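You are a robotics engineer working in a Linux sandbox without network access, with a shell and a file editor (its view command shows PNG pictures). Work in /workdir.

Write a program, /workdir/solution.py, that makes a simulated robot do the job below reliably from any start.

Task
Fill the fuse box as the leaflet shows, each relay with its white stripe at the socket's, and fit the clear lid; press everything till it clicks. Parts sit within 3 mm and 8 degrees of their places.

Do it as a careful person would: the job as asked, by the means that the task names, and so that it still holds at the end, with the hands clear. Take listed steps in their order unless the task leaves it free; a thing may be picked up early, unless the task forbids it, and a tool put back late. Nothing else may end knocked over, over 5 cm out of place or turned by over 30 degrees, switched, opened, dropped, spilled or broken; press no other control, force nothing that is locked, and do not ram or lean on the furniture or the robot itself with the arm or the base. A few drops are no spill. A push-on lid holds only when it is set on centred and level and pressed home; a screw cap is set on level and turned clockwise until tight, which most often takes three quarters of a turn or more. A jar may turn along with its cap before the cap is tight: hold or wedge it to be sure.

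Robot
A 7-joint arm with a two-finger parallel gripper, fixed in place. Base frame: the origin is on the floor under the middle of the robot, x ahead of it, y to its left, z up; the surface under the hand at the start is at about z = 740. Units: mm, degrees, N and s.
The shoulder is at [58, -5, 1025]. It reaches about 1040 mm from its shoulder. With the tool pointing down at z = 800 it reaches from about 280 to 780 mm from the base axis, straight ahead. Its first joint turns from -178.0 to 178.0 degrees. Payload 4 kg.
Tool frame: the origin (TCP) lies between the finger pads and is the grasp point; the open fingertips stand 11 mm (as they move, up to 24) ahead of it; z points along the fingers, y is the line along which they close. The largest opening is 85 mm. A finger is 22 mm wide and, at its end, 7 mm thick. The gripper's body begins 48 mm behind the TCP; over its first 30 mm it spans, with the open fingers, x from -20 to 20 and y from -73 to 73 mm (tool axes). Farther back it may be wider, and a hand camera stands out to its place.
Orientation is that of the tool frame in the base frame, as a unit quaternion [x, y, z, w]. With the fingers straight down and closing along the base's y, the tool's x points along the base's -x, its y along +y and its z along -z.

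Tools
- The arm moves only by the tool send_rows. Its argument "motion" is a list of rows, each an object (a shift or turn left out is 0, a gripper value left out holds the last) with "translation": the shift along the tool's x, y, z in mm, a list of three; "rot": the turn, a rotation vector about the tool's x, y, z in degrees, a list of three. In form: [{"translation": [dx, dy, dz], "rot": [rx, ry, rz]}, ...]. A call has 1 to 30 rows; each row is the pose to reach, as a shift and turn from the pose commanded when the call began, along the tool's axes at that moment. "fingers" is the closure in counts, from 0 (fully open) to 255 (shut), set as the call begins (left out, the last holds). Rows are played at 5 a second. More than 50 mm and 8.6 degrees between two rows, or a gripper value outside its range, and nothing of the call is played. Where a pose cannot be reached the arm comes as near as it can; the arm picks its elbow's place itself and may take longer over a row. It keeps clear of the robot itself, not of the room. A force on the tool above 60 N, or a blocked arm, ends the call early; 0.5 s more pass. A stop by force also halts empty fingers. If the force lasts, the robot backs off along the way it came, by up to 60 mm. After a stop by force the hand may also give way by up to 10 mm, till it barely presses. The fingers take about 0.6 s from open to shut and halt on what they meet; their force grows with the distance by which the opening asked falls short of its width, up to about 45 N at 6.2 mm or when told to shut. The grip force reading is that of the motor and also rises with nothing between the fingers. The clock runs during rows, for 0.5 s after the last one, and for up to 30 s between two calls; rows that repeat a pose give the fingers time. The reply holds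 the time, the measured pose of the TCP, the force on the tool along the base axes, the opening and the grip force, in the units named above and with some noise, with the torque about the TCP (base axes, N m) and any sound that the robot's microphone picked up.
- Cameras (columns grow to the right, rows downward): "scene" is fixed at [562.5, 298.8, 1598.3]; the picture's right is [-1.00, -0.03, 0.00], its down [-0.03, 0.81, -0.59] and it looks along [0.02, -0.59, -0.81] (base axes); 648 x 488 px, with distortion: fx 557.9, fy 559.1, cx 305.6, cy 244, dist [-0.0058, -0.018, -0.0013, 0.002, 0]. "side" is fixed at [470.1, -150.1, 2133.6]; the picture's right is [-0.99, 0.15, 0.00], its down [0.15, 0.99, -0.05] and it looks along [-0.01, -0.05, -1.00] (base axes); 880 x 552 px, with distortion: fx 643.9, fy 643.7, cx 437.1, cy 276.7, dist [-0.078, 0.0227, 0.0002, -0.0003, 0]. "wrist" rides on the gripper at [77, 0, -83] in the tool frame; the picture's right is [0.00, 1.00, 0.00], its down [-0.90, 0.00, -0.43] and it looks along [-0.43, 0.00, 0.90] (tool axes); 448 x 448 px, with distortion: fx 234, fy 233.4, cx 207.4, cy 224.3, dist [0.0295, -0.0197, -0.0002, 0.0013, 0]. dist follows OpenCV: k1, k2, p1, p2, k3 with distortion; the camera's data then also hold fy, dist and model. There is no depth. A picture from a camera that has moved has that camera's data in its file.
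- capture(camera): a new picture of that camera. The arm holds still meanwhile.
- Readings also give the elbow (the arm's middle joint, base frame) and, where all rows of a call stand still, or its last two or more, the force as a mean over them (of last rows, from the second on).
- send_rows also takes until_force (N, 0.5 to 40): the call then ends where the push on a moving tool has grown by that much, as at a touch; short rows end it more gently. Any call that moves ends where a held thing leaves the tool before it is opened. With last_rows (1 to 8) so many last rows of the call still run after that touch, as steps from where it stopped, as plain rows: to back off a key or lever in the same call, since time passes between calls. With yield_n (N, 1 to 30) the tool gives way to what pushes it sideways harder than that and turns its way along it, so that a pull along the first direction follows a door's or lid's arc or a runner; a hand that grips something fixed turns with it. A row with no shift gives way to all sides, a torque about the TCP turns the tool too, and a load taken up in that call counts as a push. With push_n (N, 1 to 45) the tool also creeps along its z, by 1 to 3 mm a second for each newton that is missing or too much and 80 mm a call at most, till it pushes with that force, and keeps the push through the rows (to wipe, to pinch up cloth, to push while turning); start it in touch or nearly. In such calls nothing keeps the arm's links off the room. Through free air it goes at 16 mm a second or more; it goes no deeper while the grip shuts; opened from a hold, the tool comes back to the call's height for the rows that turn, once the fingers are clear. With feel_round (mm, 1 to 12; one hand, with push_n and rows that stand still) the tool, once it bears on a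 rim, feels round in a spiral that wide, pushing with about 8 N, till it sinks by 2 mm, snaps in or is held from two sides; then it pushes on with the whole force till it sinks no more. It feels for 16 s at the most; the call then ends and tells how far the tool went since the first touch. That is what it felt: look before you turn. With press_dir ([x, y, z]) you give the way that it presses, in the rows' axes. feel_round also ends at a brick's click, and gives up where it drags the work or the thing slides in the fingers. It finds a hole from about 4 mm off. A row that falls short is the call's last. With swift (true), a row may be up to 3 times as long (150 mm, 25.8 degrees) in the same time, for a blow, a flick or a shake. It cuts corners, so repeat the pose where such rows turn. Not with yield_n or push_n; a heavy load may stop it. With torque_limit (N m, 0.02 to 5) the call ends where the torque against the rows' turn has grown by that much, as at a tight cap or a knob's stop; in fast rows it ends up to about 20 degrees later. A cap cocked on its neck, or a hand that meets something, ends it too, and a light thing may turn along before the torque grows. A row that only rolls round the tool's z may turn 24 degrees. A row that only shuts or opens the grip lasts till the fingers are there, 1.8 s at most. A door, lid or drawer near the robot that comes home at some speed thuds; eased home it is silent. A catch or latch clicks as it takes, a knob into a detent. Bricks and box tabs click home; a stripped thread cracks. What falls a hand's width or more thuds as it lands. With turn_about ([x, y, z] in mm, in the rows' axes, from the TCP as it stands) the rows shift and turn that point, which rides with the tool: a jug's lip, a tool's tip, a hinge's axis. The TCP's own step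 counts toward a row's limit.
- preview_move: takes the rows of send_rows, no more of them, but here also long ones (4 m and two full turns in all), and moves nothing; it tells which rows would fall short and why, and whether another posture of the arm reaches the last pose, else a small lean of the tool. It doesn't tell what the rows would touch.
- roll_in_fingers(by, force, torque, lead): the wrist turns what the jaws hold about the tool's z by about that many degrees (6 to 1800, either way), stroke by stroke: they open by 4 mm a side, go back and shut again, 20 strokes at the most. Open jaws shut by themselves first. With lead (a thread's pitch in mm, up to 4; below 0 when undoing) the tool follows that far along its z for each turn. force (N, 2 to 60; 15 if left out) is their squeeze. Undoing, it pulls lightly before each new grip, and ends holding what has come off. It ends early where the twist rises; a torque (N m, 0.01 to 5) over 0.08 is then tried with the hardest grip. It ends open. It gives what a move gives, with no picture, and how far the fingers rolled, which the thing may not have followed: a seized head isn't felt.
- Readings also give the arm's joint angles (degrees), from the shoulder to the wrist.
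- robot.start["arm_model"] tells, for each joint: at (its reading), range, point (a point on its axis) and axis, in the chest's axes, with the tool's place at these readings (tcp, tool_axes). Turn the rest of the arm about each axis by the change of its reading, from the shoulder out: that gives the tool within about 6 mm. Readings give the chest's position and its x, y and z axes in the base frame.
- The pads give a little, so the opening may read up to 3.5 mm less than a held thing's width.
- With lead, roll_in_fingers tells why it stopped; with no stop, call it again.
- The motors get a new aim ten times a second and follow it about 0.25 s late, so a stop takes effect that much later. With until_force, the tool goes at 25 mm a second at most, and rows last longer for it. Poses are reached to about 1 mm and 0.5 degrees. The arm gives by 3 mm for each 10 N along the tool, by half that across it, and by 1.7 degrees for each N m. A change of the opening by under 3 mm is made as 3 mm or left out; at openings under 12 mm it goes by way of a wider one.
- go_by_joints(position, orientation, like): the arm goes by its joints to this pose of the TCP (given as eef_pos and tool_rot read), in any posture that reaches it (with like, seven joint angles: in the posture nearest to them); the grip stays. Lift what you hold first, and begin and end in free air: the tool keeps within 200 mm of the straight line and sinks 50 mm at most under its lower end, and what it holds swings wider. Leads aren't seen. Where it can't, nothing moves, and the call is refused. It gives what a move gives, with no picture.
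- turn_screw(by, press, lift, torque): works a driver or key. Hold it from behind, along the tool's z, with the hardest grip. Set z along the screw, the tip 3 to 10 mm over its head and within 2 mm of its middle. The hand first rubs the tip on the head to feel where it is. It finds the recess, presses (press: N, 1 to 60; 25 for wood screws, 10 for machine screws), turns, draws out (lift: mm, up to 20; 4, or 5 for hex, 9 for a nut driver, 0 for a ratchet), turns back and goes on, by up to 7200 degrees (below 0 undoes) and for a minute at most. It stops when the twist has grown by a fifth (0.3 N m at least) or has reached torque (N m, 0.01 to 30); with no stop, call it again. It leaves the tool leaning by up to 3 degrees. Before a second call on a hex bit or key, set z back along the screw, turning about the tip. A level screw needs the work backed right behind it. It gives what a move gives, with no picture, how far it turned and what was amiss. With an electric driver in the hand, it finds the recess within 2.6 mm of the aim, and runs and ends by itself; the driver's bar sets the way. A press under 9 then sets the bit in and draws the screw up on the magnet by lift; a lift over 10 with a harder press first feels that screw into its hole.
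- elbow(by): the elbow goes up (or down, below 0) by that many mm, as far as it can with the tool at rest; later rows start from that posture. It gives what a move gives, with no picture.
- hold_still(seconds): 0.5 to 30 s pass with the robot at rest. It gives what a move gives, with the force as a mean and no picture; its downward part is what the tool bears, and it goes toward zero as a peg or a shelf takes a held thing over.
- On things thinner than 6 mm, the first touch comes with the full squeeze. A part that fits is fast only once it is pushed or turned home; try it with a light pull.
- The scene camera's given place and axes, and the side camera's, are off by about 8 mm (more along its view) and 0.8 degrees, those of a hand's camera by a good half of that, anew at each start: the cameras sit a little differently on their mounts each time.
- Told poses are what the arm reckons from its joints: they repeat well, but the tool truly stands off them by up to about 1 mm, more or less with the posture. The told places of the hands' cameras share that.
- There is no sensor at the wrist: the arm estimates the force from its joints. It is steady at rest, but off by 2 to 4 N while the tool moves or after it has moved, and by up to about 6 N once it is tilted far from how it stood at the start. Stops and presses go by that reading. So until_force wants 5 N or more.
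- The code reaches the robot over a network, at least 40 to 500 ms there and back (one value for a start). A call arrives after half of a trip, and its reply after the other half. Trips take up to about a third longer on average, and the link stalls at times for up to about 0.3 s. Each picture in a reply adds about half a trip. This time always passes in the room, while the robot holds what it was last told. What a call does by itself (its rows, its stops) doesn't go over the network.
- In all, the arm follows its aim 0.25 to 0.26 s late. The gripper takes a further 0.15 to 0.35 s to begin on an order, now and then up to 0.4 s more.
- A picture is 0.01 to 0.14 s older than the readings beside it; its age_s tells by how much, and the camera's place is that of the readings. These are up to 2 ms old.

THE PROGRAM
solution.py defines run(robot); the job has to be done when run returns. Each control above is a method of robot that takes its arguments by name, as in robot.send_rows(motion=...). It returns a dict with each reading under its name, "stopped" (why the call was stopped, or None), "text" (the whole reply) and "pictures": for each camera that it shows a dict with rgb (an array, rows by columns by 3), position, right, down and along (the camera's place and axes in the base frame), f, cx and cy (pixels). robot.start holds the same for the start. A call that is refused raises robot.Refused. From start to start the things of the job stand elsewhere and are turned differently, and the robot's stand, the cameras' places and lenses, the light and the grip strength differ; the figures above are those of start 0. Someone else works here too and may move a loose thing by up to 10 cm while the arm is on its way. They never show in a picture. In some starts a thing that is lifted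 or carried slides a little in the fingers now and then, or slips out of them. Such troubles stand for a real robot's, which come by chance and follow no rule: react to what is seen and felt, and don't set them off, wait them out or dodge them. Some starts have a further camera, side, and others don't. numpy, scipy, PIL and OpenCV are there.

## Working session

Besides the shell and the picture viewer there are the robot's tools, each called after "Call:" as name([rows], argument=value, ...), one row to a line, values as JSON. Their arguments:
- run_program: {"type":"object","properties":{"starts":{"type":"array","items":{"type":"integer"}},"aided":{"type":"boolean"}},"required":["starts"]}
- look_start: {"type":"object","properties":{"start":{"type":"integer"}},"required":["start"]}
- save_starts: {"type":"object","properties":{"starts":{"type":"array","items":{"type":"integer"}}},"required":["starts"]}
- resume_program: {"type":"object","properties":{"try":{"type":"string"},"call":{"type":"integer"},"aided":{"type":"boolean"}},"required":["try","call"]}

Start 0 reads:
time_s: 0.0
eef_pos: [443.4, 120.9, 1061.3]
tool_rot: [0.0, 1.0, 0.0, 0.0]
wrist_force: [0.0, 0.0, 0.0]
wrist_torque: [0.0, 0.0, 0.0]
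opening: 85.1
grasp_force: 0.1
joint angles: [-26.0, 24.2, -64.3, 87.4, 21.9, 82.2, 140.6]
elbow: [206.2, -81.1, 1410.8]
chest position: [0.0, 0.1, 1024.9]
chest axes: [[1.0, -0.0002, 0.0], [0.0002, 1.0, 0.0], [0.0, 0.0, 1.0]]
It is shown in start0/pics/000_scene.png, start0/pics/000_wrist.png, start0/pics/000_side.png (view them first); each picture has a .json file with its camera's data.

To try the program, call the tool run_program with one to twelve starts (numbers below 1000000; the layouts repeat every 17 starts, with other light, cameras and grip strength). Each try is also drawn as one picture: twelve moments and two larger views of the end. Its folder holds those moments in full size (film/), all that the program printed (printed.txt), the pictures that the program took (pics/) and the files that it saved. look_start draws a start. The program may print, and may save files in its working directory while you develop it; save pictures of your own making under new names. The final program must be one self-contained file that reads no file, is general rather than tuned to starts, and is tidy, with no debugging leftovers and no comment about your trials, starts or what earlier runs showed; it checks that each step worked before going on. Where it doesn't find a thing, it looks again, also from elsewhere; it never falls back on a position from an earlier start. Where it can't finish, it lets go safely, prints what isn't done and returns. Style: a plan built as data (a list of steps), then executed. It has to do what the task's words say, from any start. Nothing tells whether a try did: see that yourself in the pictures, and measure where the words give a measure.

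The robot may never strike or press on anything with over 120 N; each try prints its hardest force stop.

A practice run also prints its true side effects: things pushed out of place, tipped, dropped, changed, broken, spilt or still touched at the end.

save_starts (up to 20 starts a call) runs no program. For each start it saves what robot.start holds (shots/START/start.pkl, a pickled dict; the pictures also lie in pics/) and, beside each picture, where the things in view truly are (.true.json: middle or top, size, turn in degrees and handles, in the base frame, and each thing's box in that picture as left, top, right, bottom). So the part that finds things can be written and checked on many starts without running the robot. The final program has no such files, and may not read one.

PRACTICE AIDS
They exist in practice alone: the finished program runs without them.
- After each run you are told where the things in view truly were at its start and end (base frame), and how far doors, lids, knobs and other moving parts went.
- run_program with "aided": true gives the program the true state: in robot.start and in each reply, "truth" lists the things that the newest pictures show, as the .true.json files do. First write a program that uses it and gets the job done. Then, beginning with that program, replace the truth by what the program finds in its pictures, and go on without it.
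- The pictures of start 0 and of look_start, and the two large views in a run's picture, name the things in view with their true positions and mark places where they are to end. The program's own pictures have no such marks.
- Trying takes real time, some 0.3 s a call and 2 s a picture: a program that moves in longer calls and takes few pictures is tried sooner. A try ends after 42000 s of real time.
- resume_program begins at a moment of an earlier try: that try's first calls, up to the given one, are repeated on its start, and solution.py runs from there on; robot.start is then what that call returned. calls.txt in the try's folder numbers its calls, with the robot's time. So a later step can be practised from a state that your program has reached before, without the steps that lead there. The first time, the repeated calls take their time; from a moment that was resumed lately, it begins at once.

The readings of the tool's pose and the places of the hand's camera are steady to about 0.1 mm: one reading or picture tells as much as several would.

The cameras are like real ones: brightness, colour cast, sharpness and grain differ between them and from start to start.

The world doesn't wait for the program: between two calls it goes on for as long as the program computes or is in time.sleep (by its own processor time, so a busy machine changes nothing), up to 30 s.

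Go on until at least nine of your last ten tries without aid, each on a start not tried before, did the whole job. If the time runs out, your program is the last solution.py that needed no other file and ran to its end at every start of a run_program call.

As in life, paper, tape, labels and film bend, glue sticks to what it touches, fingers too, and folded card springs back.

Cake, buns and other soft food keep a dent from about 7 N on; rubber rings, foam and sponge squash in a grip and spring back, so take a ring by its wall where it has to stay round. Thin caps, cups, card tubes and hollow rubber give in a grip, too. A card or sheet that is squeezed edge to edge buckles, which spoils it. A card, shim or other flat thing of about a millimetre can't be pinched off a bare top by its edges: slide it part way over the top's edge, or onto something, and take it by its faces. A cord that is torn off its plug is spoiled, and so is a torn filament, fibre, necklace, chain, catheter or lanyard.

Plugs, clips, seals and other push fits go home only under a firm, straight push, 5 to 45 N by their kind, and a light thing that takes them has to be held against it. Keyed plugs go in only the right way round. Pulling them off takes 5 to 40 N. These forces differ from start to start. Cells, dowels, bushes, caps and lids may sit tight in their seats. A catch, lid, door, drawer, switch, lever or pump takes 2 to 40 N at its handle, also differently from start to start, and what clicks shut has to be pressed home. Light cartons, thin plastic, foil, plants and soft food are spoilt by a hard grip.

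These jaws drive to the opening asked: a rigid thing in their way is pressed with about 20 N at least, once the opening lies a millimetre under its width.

```bash
cd /workdir; ls -laR . | head -50; for f in start0/pics/*.json; do echo $f; cat $f; echo; done; nproc; free -g; python3 -c "import cv2, scipy, numpy; print(cv2.__version__, scipy.__version__, numpy.__version__)"
```

```text
.:
total 16
drwxr-xr-x  4 agent agent 4096 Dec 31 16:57 .
drwxr-xr-x 22 root  root  4096 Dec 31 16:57 ..
drwxr-xr-x  2 agent agent 4096 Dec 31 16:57 pics
drwxr-xr-x  3 agent agent 4096 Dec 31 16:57 start0

./pics:
total 8
drwxr-xr-x 2 agent agent 4096 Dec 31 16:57 .
drwxr-xr-x 4 agent agent 4096 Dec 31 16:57 ..

./start0:
total 12
drwxr-xr-x 3 agent agent 4096 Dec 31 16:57 .
drwxr-xr-x 4 agent agent 4096 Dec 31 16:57 ..
drwxr-xr-x 2 agent agent 4096 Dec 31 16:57 pics

./start0/pics:
total 1352
drwxr-xr-x 2 agent agent   4096 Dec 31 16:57 .
drwxr-xr-x 3 agent agent   4096 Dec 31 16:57 ..
-rw-r--r-- 1 agent agent    275 Jan  1  1970 000_scene.json
-rw-r--r-- 1 agent agent 430701 Jan  1  1970 000_scene.png
-rw-r--r-- 1 agent agent    275 Jan  1  1970 000_side.json
-rw-r--r-- 1 agent agent 676850 Jan  1  1970 000_side.png
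-rw-r--r-- 1 agent agent    269 Jan  1  1970 000_wrist.json
-rw-r--r-- 1 agent agent 247872 Jan  1  1970 000_wrist.png
start0/pics/000_scene.json
{"position": [562.5, 298.8, 1598.3], "right": [-0.9995, -0.0317, 0.0], "down": [-0.0257, 0.8085, -0.5879], "along": [0.0187, -0.5876, -0.8089], "f": 557.9, "cx": 305.6, "cy": 244.0, "fy": 559.1, "dist": [-0.0058, -0.018, -0.0013, 0.002, 0], "model": "radial", "age_s": 0.076}
start0/pics/000_side.json
{"position": [470.1, -150.1, 2133.6], "right": [-0.9885, 0.1511, 0.0], "down": [0.1509, 0.9874, -0.0475], "along": [-0.0072, -0.0469, -0.9989], "f": 643.9, "cx": 437.1, "cy": 276.7, "fy": 643.7, "dist": [-0.078, 0.0227, 0.0002, -0.0003, 0], "model": "radial", "age_s": 0.076}
start0/pics/000_wrist.json
{"position": [368.0, 121.6, 1144.1], "right": [0.0007, 1.0, 0.0001], "down": [0.9028, -0.0006, 0.43], "along": [0.43, -0.0003, -0.9028], "f": 234.0, "cx": 207.4, "cy": 224.3, "fy": 233.4, "dist": [0.0295, -0.0197, -0.0002, 0.0013, 0], "model": "radial", "age_s": 0.106}
2
               total        used        free      shared  buff/cache   available
Mem:               3           0           3           0           0           3
Swap:              0           0           0
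4.12.0 1.16.1 2.3.5
```

View /workdir/start0/pics/000_scene.png

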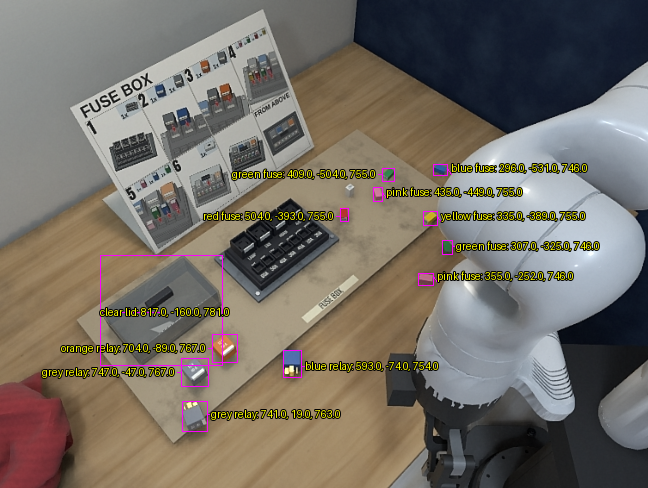

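View /workdir/start0/pics/000_wrist.png

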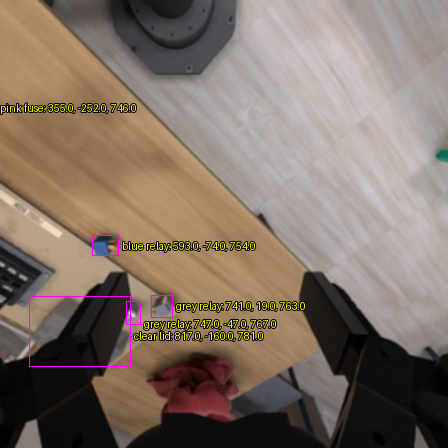

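View /workdir/start0/pics/000_side.png

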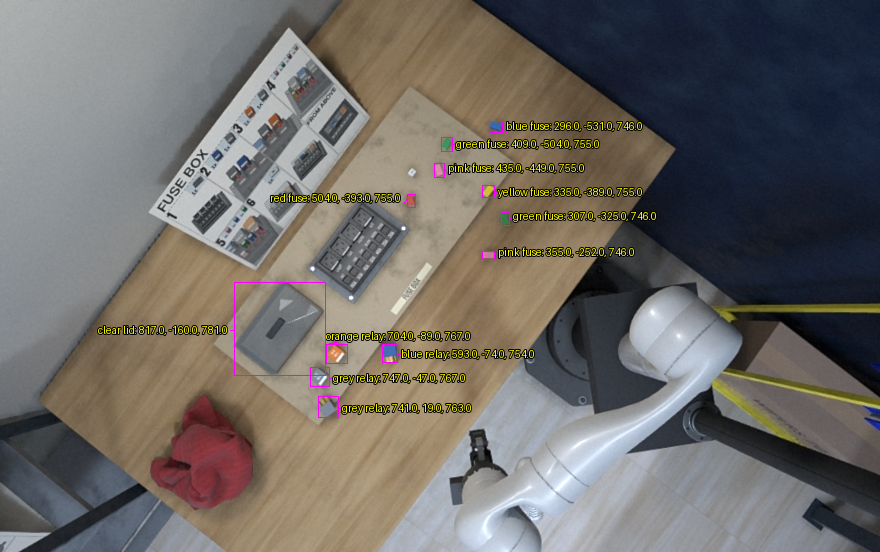

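Call:
save_starts(starts=[0,1,2,3,4,5,6,7,8,9,10,11,12,13,14,15,16])

```text
shots/0: start.pkl, pics/000_scene.true.json, pics/000_wrist.true.json, pics/000_side.true.json
shots/1: start.pkl, pics/000_scene.true.json, pics/000_wrist.true.json, pics/000_side.true.json
shots/2: start.pkl, pics/000_scene.true.json, pics/000_wrist.true.json, pics/000_side.true.json
shots/3: start.pkl, pics/000_scene.true.json, pics/000_wrist.true.json, pics/000_side.true.json
shots/4: start.pkl, pics/000_scene.true.json, pics/000_wrist.true.json, pics/000_side.true.json
shots/5: start.pkl, pics/000_scene.true.json, pics/000_wrist.true.json, pics/000_side.true.json
shots/6: start.pkl, pics/000_scene.true.json, pics/000_wrist.true.json, pics/000_side.true.json
shots/7: start.pkl, pics/000_scene.true.json, pics/000_wrist.true.json, pics/000_side.true.json
shots/8: start.pkl, pics/000_scene.true.json, pics/000_wrist.true.json, pics/000_side.true.json
shots/9: start.pkl, pics/000_scene.true.json, pics/000_wrist.true.json, pics/000_side.true.json
shots/10: start.pkl, pics/000_scene.true.json, pics/000_wrist.true.json, pics/000_side.true.json
shots/11: start.pkl, pics/000_scene.true.json, pics/000_wrist.true.json, pics/000_side.true.json
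shots/12: start.pkl, pics/000_scene.true.json, pics/000_wrist.true.json, pics/000_side.true.json
shots/13: start.pkl, pics/000_scene.true.json, pics/000_wrist.true.json, pics/000_side.true.json
shots/14: start.pkl, pics/000_scene.true.json, pics/000_wrist.true.json, pics/000_side.true.json
shots/15: start.pkl, pics/000_scene.true.json, pics/000_wrist.true.json, pics/000_side.true.json
shots/16: start.pkl, pics/000_scene.true.json, pics/000_wrist.true.json, pics/000_side.true.json
```

```bash
cd /workdir; ls shots/0 shots/0/pics; cat shots/0/pics/000_scene.true.json; echo; python3 -c "
import pickle
d=pickle.load(open('shots/0/start.pkl','rb'))
for k,v in d.items():
    if k=='pictures':
        for c,p in v.items(): print(c,{a:(b if a!='rgb' else b.shape) for a,b in p.items()})
    else: print(k,v)
"
```

```text
shots/0:
pics
start.pkl

shots/0/pics:
000_scene.json
000_scene.png
000_scene.true.json
000_side.json
000_side.png
000_side.true.json
000_wrist.json
000_wrist.png
000_wrist.true.json
{"time_s": 0.0, "things": [{"name": "grey relay", "centre": [747.0, -47.0, 767.0], "size": [28.0, 28.0, 36.0], "yaw": -135.0, "tilt": 0, "foot_top_z": [749.0, 785.0], "box": [181, 358, 208, 386]}, {"name": "blue relay", "centre": [593.0, -74.0, 754.0], "size": [28.0, 28.0, 36.0], "yaw": 92.0, "tilt": 90, "foot_top_z": [740.0, 768.0], "box": [283, 350, 301, 377]}, {"name": "grey relay", "centre": [741.0, 19.0, 763.0], "size": [28.0, 28.0, 36.0], "yaw": 126.0, "tilt": 90, "foot_top_z": [749.0, 777.0], "box": [182, 401, 207, 431]}, {"name": "orange relay", "centre": [704.0, -89.0, 767.0], "size": [28.0, 28.0, 36.0], "yaw": -135.0, "tilt": 0, "foot_top_z": [749.0, 785.0], "box": [212, 334, 237, 362]}, {"name": "yellow fuse", "centre": [335.0, -389.0, 755.0], "size": [14.0, 12.0, 24.0],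 "yaw": 134.0, "tilt": 90, "foot_top_z": [749.0, 761.0], "box": [423, 211, 437, 225]}, {"name": "red fuse", "centre": [504.0, -393.0, 755.0], "size": [14.0, 12.0, 24.0], "yaw": -177.0, "tilt": 90, "foot_top_z": [749.0, 761.0], "box": [340, 208, 348, 221]}, {"name": "green fuse", "centre": [409.0, -504.0, 755.0], "size": [14.0, 12.0, 24.0], "yaw": 143.0, "tilt": 90, "foot_top_z": [749.0, 761.0], "box": [382, 168, 394, 181]}, {"name": "pink fuse", "centre": [355.0, -252.0, 746.0], "size": [14.0, 12.0, 24.0], "yaw": 80.0, "tilt": 90, "foot_top_z": [740.0, 752.0], "box": [418, 273, 433, 285]}, {"name": "green fuse", "centre": [307.0, -325.0, 746.0], "size": [14.0, 12.0, 24.0], "yaw": -179.0, "tilt": 90, "foot_top_z": [740.0, 752.0], "box": [442, 240, 452, 254]}, {"name": "blue fuse", "centre": [296.0, -531.0, 746.0], "size": [14.0, 12.0, 24.0], "yaw": -119.0, "tilt": 90, "foot_top_z": [740.0, 752.0], "box": [433, 164, 447, 175]}, {"name": "pink fuse", "centre": [435.0, -449.0, 755.0], "size": [14.0, 12.0, 24.0], "yaw": 13.0, "tilt": 90, "foot_top_z": [749.0, 761.0], "box": [373, 187, 382, 201]}, {"name": "clear lid", "centre": [817.0, -160.0, 781.0], "size": [170.0, 104.0, 64.0], "yaw": -135.0, "tilt": 0, "foot_top_z": [749.0, 813.0], "box": [100, 255, 222, 365]}]}
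stopped None
text time_s: 0.0
eef_pos: [443.4, 120.9, 1061.3]
tool_rot: [0.0, 1.0, 0.0, 0.0]
wrist_force: [0.0, 0.0, 0.0]
wrist_torque: [0.0, 0.0, 0.0]
opening: 85.1
grasp_force: 0.1
joint angles: [-26.0, 24.2, -64.3, 87.4, 21.9, 82.2, 140.6]
elbow: [206.2, -81.1, 1410.8]
chest position: [0.0, 0.1, 1024.9]
chest axes: [[1.0, -0.0002, 0.0], [0.0002, 1.0, 0.0], [0.0, 0.0, 1.0]]
time_s 0.0
eef_pos [443.4, 120.9, 1061.3]
tool_rot [0.0, 1.0, 0.0, 0.0]
wrist_force [0.0, 0.0, 0.0]
wrist_torque [0.0, 0.0, 0.0]
opening 85.1
grasp_force 0.1
joint angles [-26.0, 24.2, -64.3, 87.4, 21.9, 82.2, 140.6]
elbow [206.2, -81.1, 1410.8]
chest position [0.0, 0.1, 1024.9]
chest axes [[1.0, -0.0002, 0.0], [0.0002, 1.0, 0.0], [0.0, 0.0, 1.0]]
scene {'position': array([ 562.5,  298.8, 1598.3]), 'right': array([-0.9995, -0.0317,  0.    ]), 'down': array([-0.0257,  0.8085, -0.5879]), 'along': array([ 0.0187, -0.5876, -0.8089]), 'f': 557.9, 'cx': 305.6, 'cy': 244.0, 'fy': 559.1, 'dist': array([-0.0058, -0.018 , -0.0013,  0.002 ,  0.    ]), 'model': 'radial', 'age_s': 0.076, 'rgb': (488, 648, 3)}
wrist {'position': array([ 368. ,  121.6, 1144.1]), 'right': array([7.e-04, 1.e+00, 1.e-04]), 'down': array([ 9.028e-01, -6.000e-04,  4.300e-01]), 'along': array([ 4.300e-01, -3.000e-04, -9.028e-01]), 'f': 234.0, 'cx': 207.4, 'cy': 224.3, 'fy': 233.4, 'dist': array([ 0.0295, -0.0197, -0.0002,  0.0013,  0.    ]), 'model': 'radial', 'age_s': 0.106, 'rgb': (448, 448, 3)}
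side {'position': array([ 470.1, -150.1, 2133.6]), 'right': array([-0.9885,  0.1511,  0.    ]), 'down': array([ 0.1509,  0.9874, -0.0475]), 'along': array([-0.0072, -0.0469, -0.9989]), 'f': 643.9, 'cx': 437.1, 'cy': 276.7, 'fy': 643.7, 'dist': array([-0.078 ,  0.0227,  0.0002, -0.0003,  0.    ]), 'model': 'radial', 'age_s': 0.076, 'rgb': (552, 880, 3)}
arm_model {'at': [-25.96, 24.2, -64.32, 87.35, 21.91, 82.25, 140.61], 'range': [[-175.0, 175.0], [-126.0, 126.0], [-175.0, 175.0], [2.0, 145.0], [-175.0, 175.0], [-117.0, 117.0], [-175.0, 175.0]], 'point': [[60.0, 0.0, -128.4], [57.6, -4.8, 0.0], [132.4, -48.3, 191.9], [206.4, -81.3, 386.1], [362.6, 54.4, 360.3], [443.6, 121.1, 346.0], [443.5, 121.2, 178.5]], 'axis': [[0.0, 0.0, 1.0], [0.4378, 0.8991, 0.0], [-0.3685, 0.1795, -0.9121], [-0.5494, 0.7494, 0.3694], [-0.7661, -0.6283, 0.1353], [-0.6342, 0.7732, -0.0002], [0.0002, 0.0004, 1.0]], 'slides': [False, False, False, False, False, False, False], 'tcp': [443.5, 121.1, 36.5], 'tool_axes': [[-1.0, 0.0006, 0.0002], [0.0006, 1.0, -0.0004], [-0.0002, -0.0004, -1.0]]}
```

```bash
cd /workdir; mkdir -p v; python3 -c "
import pickle,cv2,numpy as np
ims=[]
for s in range(17):
    d=pickle.load(open(f'shots/{s}/start.pkl','rb'))
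    print(s,d['eef_pos'],d['tool_rot'],{c:(p['rgb'].shape,np.round(p['position']),p['f']) for c,p in d['pictures'].items()})
    im=d['pictures']['scene']['rgb'][:,:,::-1].copy()
    im=cv2.resize(im,(648,488))
    cv2.putText(im,str(s),(10,30),0,1,(0,0,255),2)
    ims.append(im)
ims.append(ims[0]*0)
for k in range(3):
    cv2.imwrite(f'v/m{k}.png',np.vstack([np.hstack(ims[k*6:k*6+3]),np.hstack(ims[k*6+3:k*6+6])]))
"
```

```text
0 [443.4, 120.9, 1061.3] [0.0, 1.0, 0.0, 0.0] {'scene': ((488, 648, 3), array([ 562.,  299., 1598.]), 557.9), 'wrist': ((448, 448, 3), array([ 368.,  122., 1144.]), 234.0), 'side': ((552, 880, 3), array([ 470., -150., 2134.]), 643.9)}
1 [470.9, -140.9, 1034.6] [0.0, 1.0, 0.001, -0.001] {'scene': ((488, 648, 3), array([ 840.,  702., 1702.]), 678.3), 'wrist': ((448, 448, 3), array([ 393., -142., 1118.]), 234.0), 'side': ((552, 880, 3), array([ 248.,  -37., 1762.]), 667.2)}
2 [332.0, -302.4, 998.6] [0.0, 1.0, 0.0, 0.0] {'scene': ((488, 648, 3), array([ 591.,  442., 1408.]), 606.5), 'wrist': ((448, 448, 3), array([ 256., -301., 1082.]), 234.0), 'side': ((552, 880, 3), array([ 335., -291., 1771.]), 508.2)}
3 [471.5, -142.3, 1029.7] [0.0, 1.0, 0.0, 0.0] {'scene': ((488, 648, 3), array([ -54., -323., 1558.]), 567.0), 'wrist': ((448, 448, 3), array([ 396., -142., 1113.]), 234.0), 'side': ((552, 880, 3), array([ 347.,  109., 2062.]), 683.7)}
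4 [67.9, -446.3, 1034.4] [0.0, 1.0, 0.0, 0.0] {'scene': ((488, 648, 3), array([ 816.,  588., 1694.]), 678.3), 'wrist': ((448, 448, 3), array([  -9., -445., 1117.]), 234.0), 'side': ((552, 880, 3), array([ 244., -110., 2125.]), 683.7)}
5 [371.3, -270.9, 1099.8] [0.001, 1.0, 0.0, 0.001] {'scene': ((488, 648, 3), array([ 606.,  332., 1527.]), 596.2), 'wrist': ((448, 448, 3), array([ 295., -270., 1183.]), 234.0), 'side': ((552, 880, 3), array([ 322., -213., 1800.]), 604.1)}
6 [429.6, 68.6, 1075.7] [0.001, 1.0, 0.0, 0.0] {'scene': ((488, 648, 3), array([ 638.,  393., 1377.]), 678.3), 'wrist': ((448, 448, 3), array([ 352.,   70., 1159.]), 234.0), 'side': ((552, 880, 3), array([ 165., -388., 1733.]), 492.4)}
7 [458.4, 32.3, 1050.9] [0.0, 1.0, 0.0, 0.0] {'scene': ((488, 648, 3), array([ 677.,  247., 1583.]), 526.0), 'wrist': ((448, 448, 3), array([ 383.,   32., 1134.]), 234.0), 'side': ((552, 880, 3), array([ 268., -376., 1787.]), 513.3)}
8 [477.8, -214.3, 1053.1] [0.0, 1.0, -0.001, 0.001] {'scene': ((488, 648, 3), array([ 716.,  536., 1379.]), 604.9), 'wrist': ((448, 448, 3), array([ 402., -214., 1136.]), 234.0), 'side': ((552, 880, 3), array([ 209.,  -67., 2099.]), 683.7)}
9 [473.6, 266.4, 1068.1] [-0.001, 1.0, 0.0, -0.001] {'scene': ((488, 648, 3), array([ 764.,  632., 1594.]), 536.1), 'wrist': ((448, 448, 3), array([ 396.,  265., 1151.]), 234.0), 'side': ((552, 880, 3), array([ 340.,  -79., 1768.]), 509.4)}
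10 [197.6, -414.7, 1022.7] [0.0, 1.0, 0.0, 0.0] {'scene': ((488, 648, 3), array([ 840.,  298., 1437.]), 541.4), 'wrist': ((448, 448, 3), array([ 121., -416., 1106.]), 234.0), 'side': ((552, 880, 3), array([ 366.,  165., 2070.]), 683.7)}
11 [366.4, -278.1, 1042.6] [0.0, 1.0, 0.0, 0.0] {'scene': ((488, 648, 3), array([ 670.,  439., 1372.]), 625.0), 'wrist': ((448, 448, 3), array([ 290., -278., 1126.]), 234.0), 'side': ((552, 880, 3), array([ 100., -196., 2059.]), 683.7)}
12 [457.9, 39.3, 1049.3] [0.0, 1.0, 0.0, 0.0] {'scene': ((488, 648, 3), array([ 773.,  358., 1369.]), 615.0), 'wrist': ((448, 448, 3), array([ 381.,   41., 1132.]), 234.0), 'side': ((552, 880, 3), array([ 448., -108., 1776.]), 551.9)}
13 [470.3, -149.6, 1011.4] [0.0, 1.0, 0.0, 0.0] {'scene': ((488, 648, 3), array([-106., -392., 1544.]), 588.8), 'wrist': ((448, 448, 3), array([ 394., -151., 1094.]), 234.0), 'side': ((552, 880, 3), array([ 344.,  138., 2073.]), 683.7)}
14 [403.0, -223.2, 1108.2] [0.001, 1.0, -0.001, 0.001] {'scene': ((488, 648, 3), array([ -38.,  881., 1745.]), 678.3), 'wrist': ((448, 448, 3), array([ 327., -222., 1191.]), 234.0), 'side': ((552, 880, 3), array([ 299.,  146., 1778.]), 580.8)}
15 [217.8, -359.9, 1050.1] [0.0, 1.0, 0.001, 0.0] {'scene': ((488, 648, 3), array([ 684.,  394., 1833.]), 678.3), 'wrist': ((448, 448, 3), array([ 141., -361., 1133.]), 234.0), 'side': ((552, 880, 3), array([ 314., -287., 1746.]), 683.7)}
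16 [221.2, -426.3, 1056.8] [-0.001, 1.0, -0.002, 0.0] {'scene': ((488, 648, 3), array([ 633.,  370., 1360.]), 611.8), 'wrist': ((448, 448, 3), array([ 146., -425., 1140.]), 234.0), 'side': ((552, 880, 3), array([ 330.,  -44., 1704.]), 527.6)}
```

View /workdir/v/m0.png

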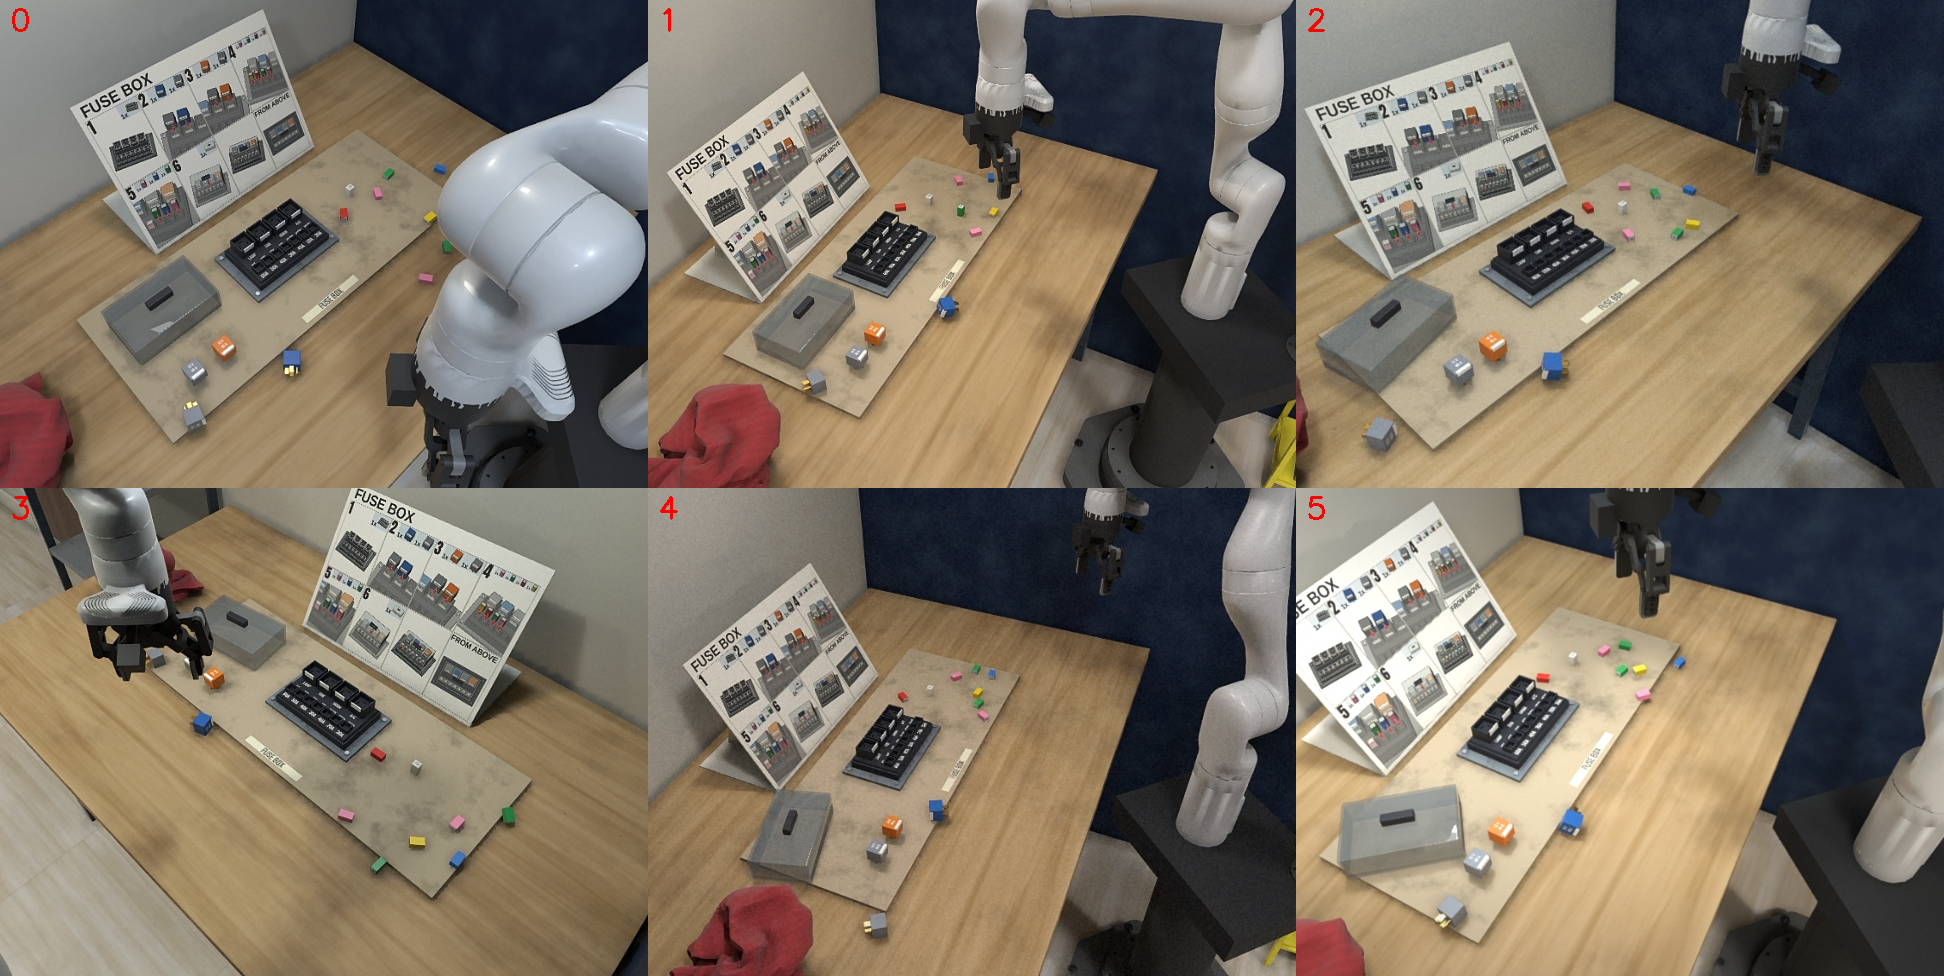

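View /workdir/v/m1.png

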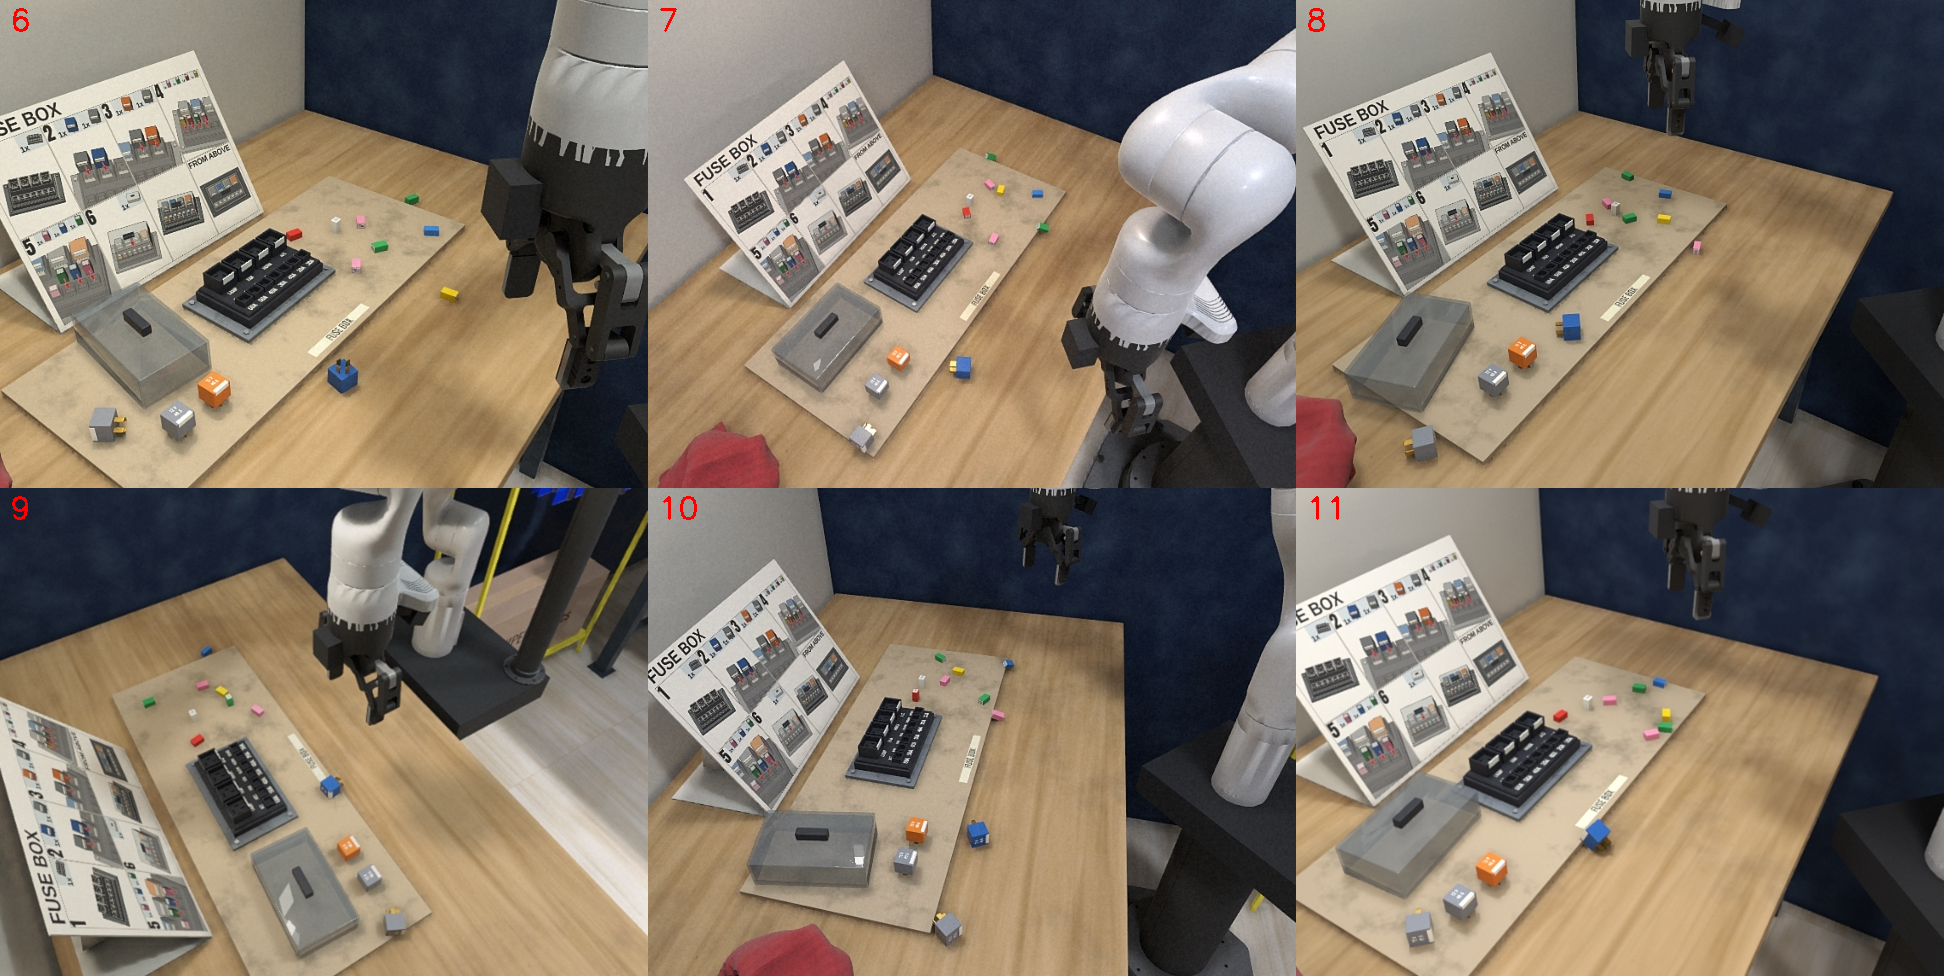

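View /workdir/v/m2.png

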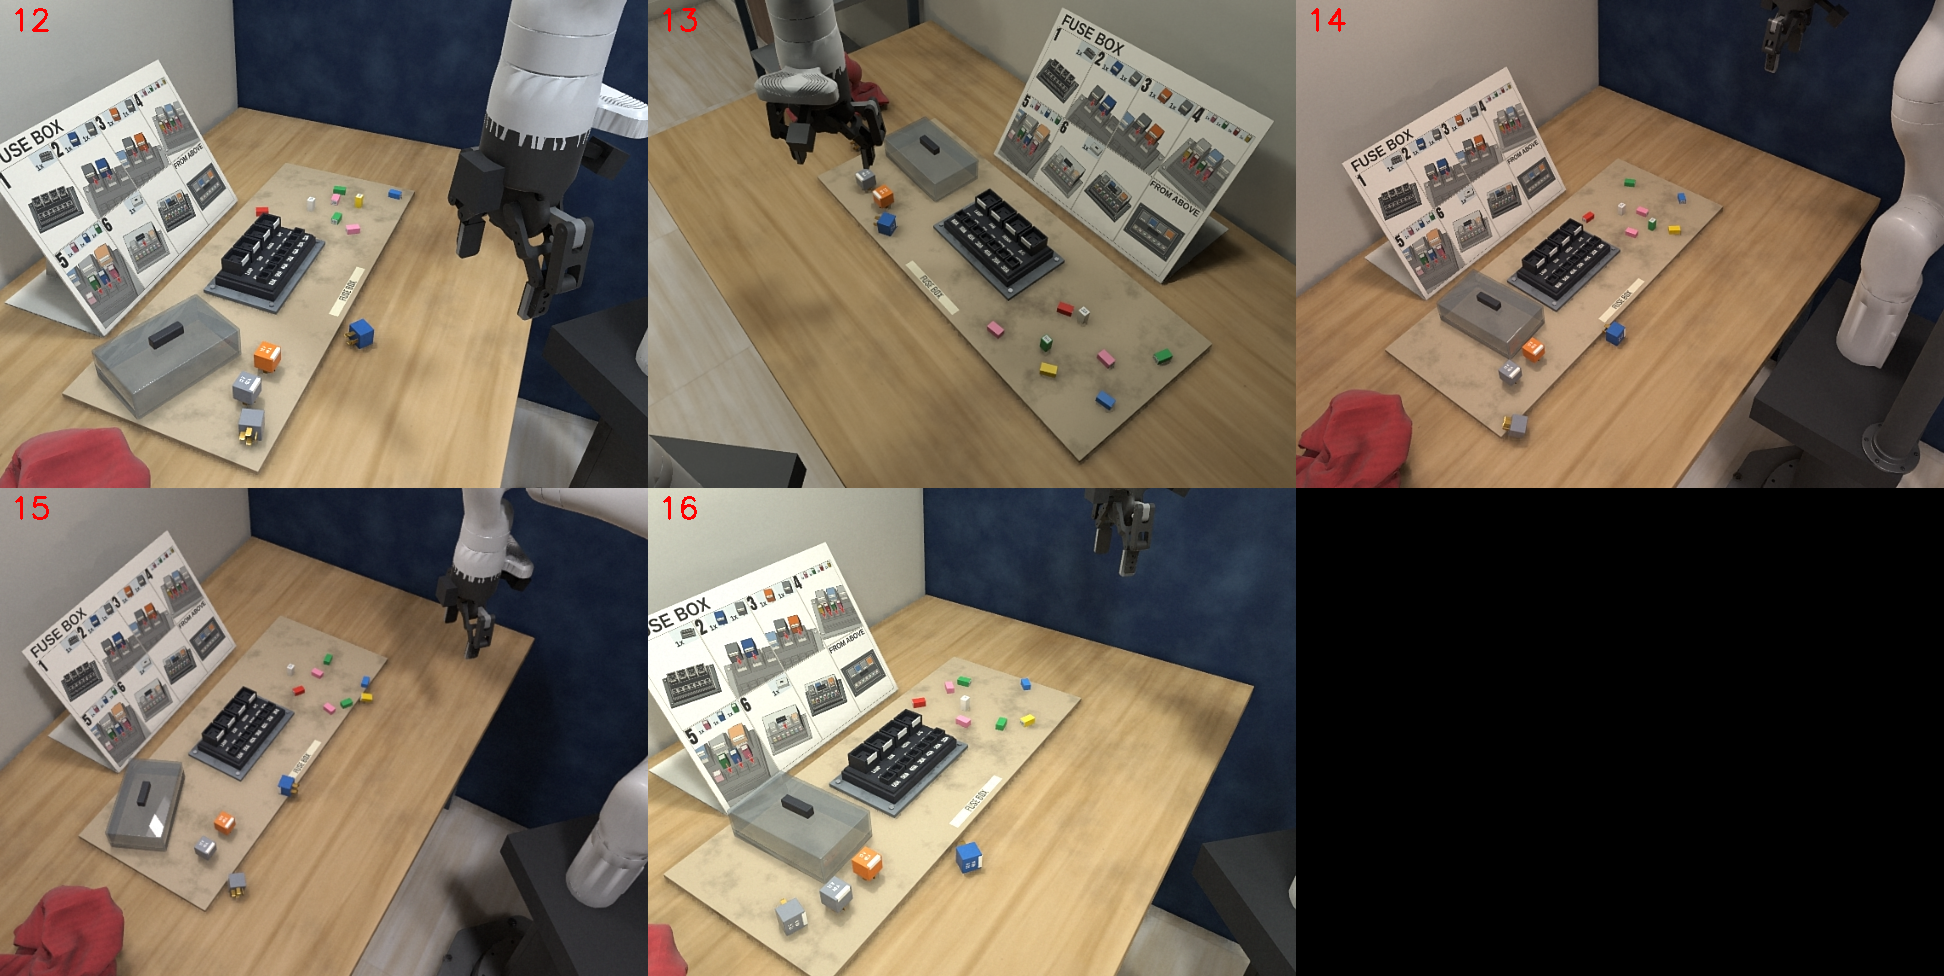

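```bash
cd /workdir; python3 -c "
import json,numpy as np
for s in range(17):
    th={}
    for c in ['scene','side','wrist']:
        for t in json.load(open(f'shots/{s}/pics/000_{c}.true.json'))['things']:
            th[(t['name'],tuple(t['centre']))]=t
    print(s,len(th),' | '.join(f\"{t['name'].replace(' relay','R').replace(' fuse','')} {int(t['centre'][0])},{int(t['centre'][1])},{int(t['centre'][2])} y{int(t['yaw'])} t{t['tilt']}\" for t in th.values()))
    print('   sizes',set(tuple(t['size']) for t in th.values()))
"
```

```text
0 12 greyR 747,-47,767 y-135 t0 | blueR 593,-74,754 y92 t90 | greyR 741,19,763 y126 t90 | orangeR 704,-89,767 y-135 t0 | yellow 335,-389,755 y134 t90 | red 504,-393,755 y-177 t90 | green 409,-504,755 y143 t90 | pink 355,-252,746 y80 t90 | green 307,-325,746 y-179 t90 | blue 296,-531,746 y-119 t90 | pink 435,-449,755 y13 t90 | clear lid 817,-160,781 y-135 t0
   sizes {(14.0, 12.0, 24.0), (170.0, 104.0, 64.0), (28.0, 28.0, 36.0)}
1 15 greyR 747,-47,767 y-135 t0 | blueR 552,-126,757 y135 t80 | greyR 829,-22,763 y-1 t90 | orangeR 704,-89,767 y-135 t0 | yellow 366,-371,755 y138 t90 | red 560,-451,755 y-98 t90 | green 269,-491,746 y123 t90 | pink 427,-320,755 y-85 t90 | green 436,-393,761 y-135 t0 | blue 324,-498,755 y-17 t90 | pink 402,-509,755 y-3 t90 | clear lid 817,-160,781 y-135 t0 | engine box 630,-305,777 y-135 t0 | fuse box board 619,-294,744 y-135 t0 | white 492,-450,761 y-135 t0
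   sizes {(710.0, 290.0, 9.0), (204.0, 128.0, 56.0), (14.0, 12.0, 24.0), (28.0, 28.0, 36.0), (170.0, 104.0, 64.0)}
2 15 greyR 747,-118,767 y-135 t0 | blueR 616,-132,757 y135 t80 | greyR 839,-33,754 y-19 t90 | orangeR 704,-160,767 y-135 t0 | yellow 365,-470,755 y-107 t90 | red 558,-534,755 y27 t90 | green 421,-579,755 y-169 t90 | pink 487,-442,755 y-158 t90 | green 398,-442,755 y145 t90 | blue 351,-590,755 y50 t90 | pink 481,-610,755 y91 t90 | clear lid 856,-197,781 y59 t0 | white 492,-521,761 y-135 t0 | engine box 630,-376,777 y-135 t0 | fuse box board 619,-365,744 y-135 t0
   sizes {(710.0, 290.0, 9.0), (204.0, 128.0, 56.0), (14.0, 12.0, 24.0), (28.0, 28.0, 36.0), (170.0, 104.0, 64.0)}
3 14 greyR 747,-118,767 y-135 t0 | blueR 608,-140,754 y141 t90 | greyR 771,-32,763 y50 t90 | orangeR 704,-160,767 y-135 t0 | yellow 354,-503,755 y-7 t90 | red 526,-460,755 y137 t90 | green 401,-659,752 y-81 t111 | pink 405,-395,755 y-23 t90 | green 320,-440,747 y13 t90 | blue 323,-561,755 y47 t90 | pink 386,-571,755 y-137 t90 | clear lid 834,-201,781 y52 t0 | engine box 630,-376,777 y-135 t0 | fuse box board 619,-365,744 y-135 t0
   sizes {(710.0, 290.0, 9.0), (204.0, 128.0, 56.0), (14.0, 12.0, 24.0), (28.0, 28.0, 36.0), (170.0, 104.0, 64.0)}
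4 13 greyR 641,-153,767 y-135 t0 | blueR 503,-209,763 y150 t90 | greyR 687,-23,754 y-10 t90 | orangeR 598,-195,767 y-135 t0 | yellow 285,-516,755 y-52 t90 | red 448,-566,755 y-171 t90 | green 251,-600,755 y136 t90 | pink 307,-436,755 y-165 t90 | green 300,-479,755 y121 t90 | blue 225,-568,755 y149 t90 | pink 306,-592,755 y-80 t90 | clear lid 769,-246,781 y-118 t0 | white 386,-556,761 y-135 t0
   sizes {(14.0, 12.0, 24.0), (170.0, 104.0, 64.0), (28.0, 28.0, 36.0)}
5 15 greyR 641,-153,767 y-135 t0 | blueR 490,-194,758 y150 t90 | greyR 691,-92,763 y18 t90 | orangeR 598,-195,767 y-135 t0 | yellow 270,-492,755 y96 t90 | red 454,-528,755 y-115 t90 | green 272,-572,755 y-129 t90 | pink 288,-424,755 y-86 t90 | green 304,-501,755 y124 t90 | blue 184,-497,746 y124 t90 | pink 318,-569,755 y-56 t90 | clear lid 737,-241,781 y-5 t0 | engine box 524,-411,777 y-135 t0 | fuse box board 513,-400,744 y-135 t0 | white 386,-556,761 y-135 t0
   sizes {(710.0, 290.0, 9.0), (204.0, 128.0, 56.0), (14.0, 12.0, 24.0), (28.0, 28.0, 36.0), (170.0, 104.0, 64.0)}
6 12 greyR 711,-153,767 y-135 t0 | blueR 507,-216,758 y121 t180 | greyR 792,-164,763 y-164 t90 | orangeR 669,-195,767 y-135 t0 | yellow 317,-368,746 y-130 t90 | red 529,-546,755 y-63 t90 | green 300,-645,747 y115 t90 | pink 443,-446,755 y168 t90 | green 395,-493,755 y104 t90 | blue 298,-528,755 y-102 t90 | pink 411,-571,755 y171 t90 | clear lid 763,-293,781 y126 t0
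   sizes {(14.0, 12.0, 24.0), (170.0, 104.0, 64.0), (28.0, 28.0, 36.0)}
7 12 greyR 711,-153,767 y-135 t0 | blueR 566,-166,754 y-16 t90 | greyR 742,-78,763 y40 t90 | orangeR 669,-195,767 y-135 t0 | yellow 380,-576,755 y-28 t90 | red 472,-524,755 y178 t90 | green 371,-699,752 y100 t67 | pink 433,-438,755 y143 t90 | green 321,-450,753 y73 t63 | blue 301,-549,755 y77 t90 | pink 399,-599,755 y-158 t90 | clear lid 782,-266,781 y-135 t0
   sizes {(14.0, 12.0, 24.0), (170.0, 104.0, 64.0), (28.0, 28.0, 36.0)}
8 15 greyR 747,-47,767 y-135 t0 | blueR 634,-137,763 y-15 t90 | greyR 842,23,754 y6 t90 | orangeR 704,-89,767 y-135 t0 | yellow 408,-404,755 y64 t90 | red 546,-433,755 y-7 t90 | green 435,-584,755 y34 t90 | pink 373,-312,747 y167 t90 | green 471,-422,755 y-75 t90 | blue 379,-495,755 y64 t90 | pink 501,-482,755 y15 t90 | clear lid 853,-129,781 y-115 t0 | engine box 630,-305,777 y-135 t0 | fuse box board 619,-294,744 y-135 t0 | white 492,-450,761 y-135 t0
   sizes {(710.0, 290.0, 9.0), (204.0, 128.0, 56.0), (14.0, 12.0, 24.0), (28.0, 28.0, 36.0), (170.0, 104.0, 64.0)}
9 14 greyR 511,395,767 y-90 t0 | blueR 465,215,763 y-180 t90 | greyR 515,468,763 y2 t90 | orangeR 511,335,767 y-90 t0 | yellow 537,-104,755 y22 t90 | red 633,-14,755 y-78 t90 | green 680,-157,755 y89 t90 | pink 497,-20,755 y18 t90 | green 536,-70,761 y-90 t0 | blue 514,-240,747 y108 t90 | pink 565,-142,755 y-96 t90 | clear lid 612,358,781 y87 t0 | engine box 611,130,777 y-90 t0 | fuse box board 596,130,744 y-90 t0
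   sizes {(710.0, 290.0, 9.0), (204.0, 128.0, 56.0), (14.0, 12.0, 24.0), (28.0, 28.0, 36.0), (170.0, 104.0, 64.0)}
10 15 greyR 641,-153,767 y-135 t0 | blueR 513,-155,754 y-104 t90 | greyR 640,-41,754 y-82 t90 | orangeR 598,-195,767 y-135 t0 | yellow 293,-555,755 y32 t90 | red 421,-520,761 y-135 t0 | green 299,-624,755 y-168 t90 | pink 308,-384,751 y53 t67 | green 303,-439,755 y110 t90 | blue 179,-523,753 y82 t64 | pink 338,-540,755 y-57 t90 | clear lid 745,-246,781 y-34 t0 | white 386,-556,761 y-135 t0 | engine box 524,-411,777 y-135 t0 | fuse box board 513,-400,744 y-135 t0
   sizes {(710.0, 290.0, 9.0), (204.0, 128.0, 56.0), (14.0, 12.0, 24.0), (28.0, 28.0, 36.0), (170.0, 104.0, 64.0)}
11 15 greyR 711,-82,767 y-135 t0 | blueR 521,-160,756 y128 t65 | greyR 761,-67,763 y-73 t90 | orangeR 669,-125,767 y-135 t0 | yellow 330,-421,755 y-19 t90 | red 511,-466,755 y-52 t90 | green 349,-519,755 y59 t90 | pink 374,-371,755 y-85 t90 | green 344,-385,755 y-113 t90 | blue 305,-528,755 y-135 t90 | pink 414,-492,755 y81 t90 | clear lid 765,-221,781 y-130 t0 | white 457,-485,761 y-135 t0 | engine box 595,-340,777 y-135 t0 | fuse box board 584,-330,744 y-135 t0
   sizes {(710.0, 290.0, 9.0), (204.0, 128.0, 56.0), (14.0, 12.0, 24.0), (28.0, 28.0, 36.0), (170.0, 104.0, 64.0)}
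12 12 greyR 641,-153,767 y-135 t0 | blueR 455,-207,754 y10 t90 | greyR 653,-98,763 y37 t90 | orangeR 598,-195,767 y-135 t0 | yellow 294,-535,761 y-135 t0 | red 479,-573,755 y73 t90 | green 308,-594,755 y57 t90 | pink 344,-458,755 y81 t90 | green 356,-502,755 y137 t90 | blue 211,-542,755 y-139 t90 | pink 330,-565,755 y144 t90 | clear lid 721,-250,781 y-158 t0
   sizes {(14.0, 12.0, 24.0), (170.0, 104.0, 64.0), (28.0, 28.0, 36.0)}
13 14 greyR 676,-118,767 y-135 t0 | blueR 577,-173,763 y47 t90 | greyR 800,-75,754 y138 t90 | orangeR 634,-160,767 y-135 t0 | yellow 323,-469,755 y-10 t90 | red 434,-494,755 y-19 t90 | green 365,-638,755 y-151 t90 | pink 383,-386,755 y142 t90 | green 365,-464,761 y-135 t0 | blue 284,-550,755 y-34 t90 | pink 351,-554,755 y-47 t90 | clear lid 747,-231,781 y-135 t0 | engine box 559,-376,777 y-135 t0 | fuse box board 549,-365,744 y-135 t0
   sizes {(710.0, 290.0, 9.0), (204.0, 128.0, 56.0), (14.0, 12.0, 24.0), (28.0, 28.0, 36.0), (170.0, 104.0, 64.0)}
14 12 greyR 511,445,767 y-90 t0 | blueR 432,257,754 y3 t90 | greyR 442,511,761 y-180 t106 | orangeR 511,385,767 y-90 t0 | yellow 492,-39,755 y-50 t90 | red 662,39,755 y173 t90 | green 659,-110,755 y-63 t90 | pink 559,22,755 y100 t90 | green 536,-20,761 y-90 t0 | blue 535,-135,755 y-134 t90 | pink 579,-46,755 y-83 t90 | clear lid 630,369,781 y4 t0
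   sizes {(14.0, 12.0, 24.0), (170.0, 104.0, 64.0), (28.0, 28.0, 36.0)}
15 12 greyR 711,-223,767 y-135 t0 | blueR 534,-322,763 y141 t90 | greyR 671,-146,757 y135 t80 | orangeR 669,-266,767 y-135 t0 | yellow 316,-515,751 y78 t73 | red 454,-567,755 y102 t90 | green 366,-643,755 y-34 t90 | pink 403,-501,755 y30 t90 | green 363,-506,755 y-77 t90 | blue 305,-556,755 y-31 t90 | pink 401,-607,755 y42 t90 | clear lid 803,-344,781 y70 t0
   sizes {(14.0, 12.0, 24.0), (170.0, 104.0, 64.0), (28.0, 28.0, 36.0)}
16 14 greyR 676,-118,767 y-135 t0 | blueR 498,-166,754 y-79 t90 | greyR 734,-107,763 y-54 t90 | orangeR 634,-160,767 y-135 t0 | yellow 322,-453,755 y114 t90 | red 503,-548,755 y94 t90 | green 404,-605,755 y-126 t90 | pink 435,-473,755 y41 t90 | green 370,-453,755 y-33 t90 | blue 288,-571,755 y-2 t90 | pink 436,-589,755 y0 t90 | clear lid 718,-251,781 y-43 t0 | white 421,-521,761 y-135 t0 | engine box 559,-376,777 y-135 t0
   sizes {(204.0, 128.0, 56.0), (14.0, 12.0, 24.0), (170.0, 104.0, 64.0), (28.0, 28.0, 36.0)}
```

Call:
look_start(start=16)

```text
time_s: 0.0
eef_pos: [221.2, -426.3, 1056.8]
tool_rot: [-0.001, 1.0, -0.002, 0.0]
wrist_force: [0.0, 0.0, 0.0]
wrist_torque: [0.0, 0.0, 0.0]
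opening: 85.3
grasp_force: 0.0
joint angles: [-56.4, 20.4, 19.1, 80.2, -6.6, 80.4, -104.4]
elbow: [136.9, -127.0, 1419.1]
chest position: [-0.0, 0.1, 1025.0]
chest axes: [[1.0, -0.0002, 0.0], [0.0002, 1.0, 0.0], [0.0, 0.0, 1.0]]
pictures: runs/002_start16/pics/000_scene.png, runs/002_start16/pics/000_wrist.png, runs/002_start16/pics/000_side.png
```

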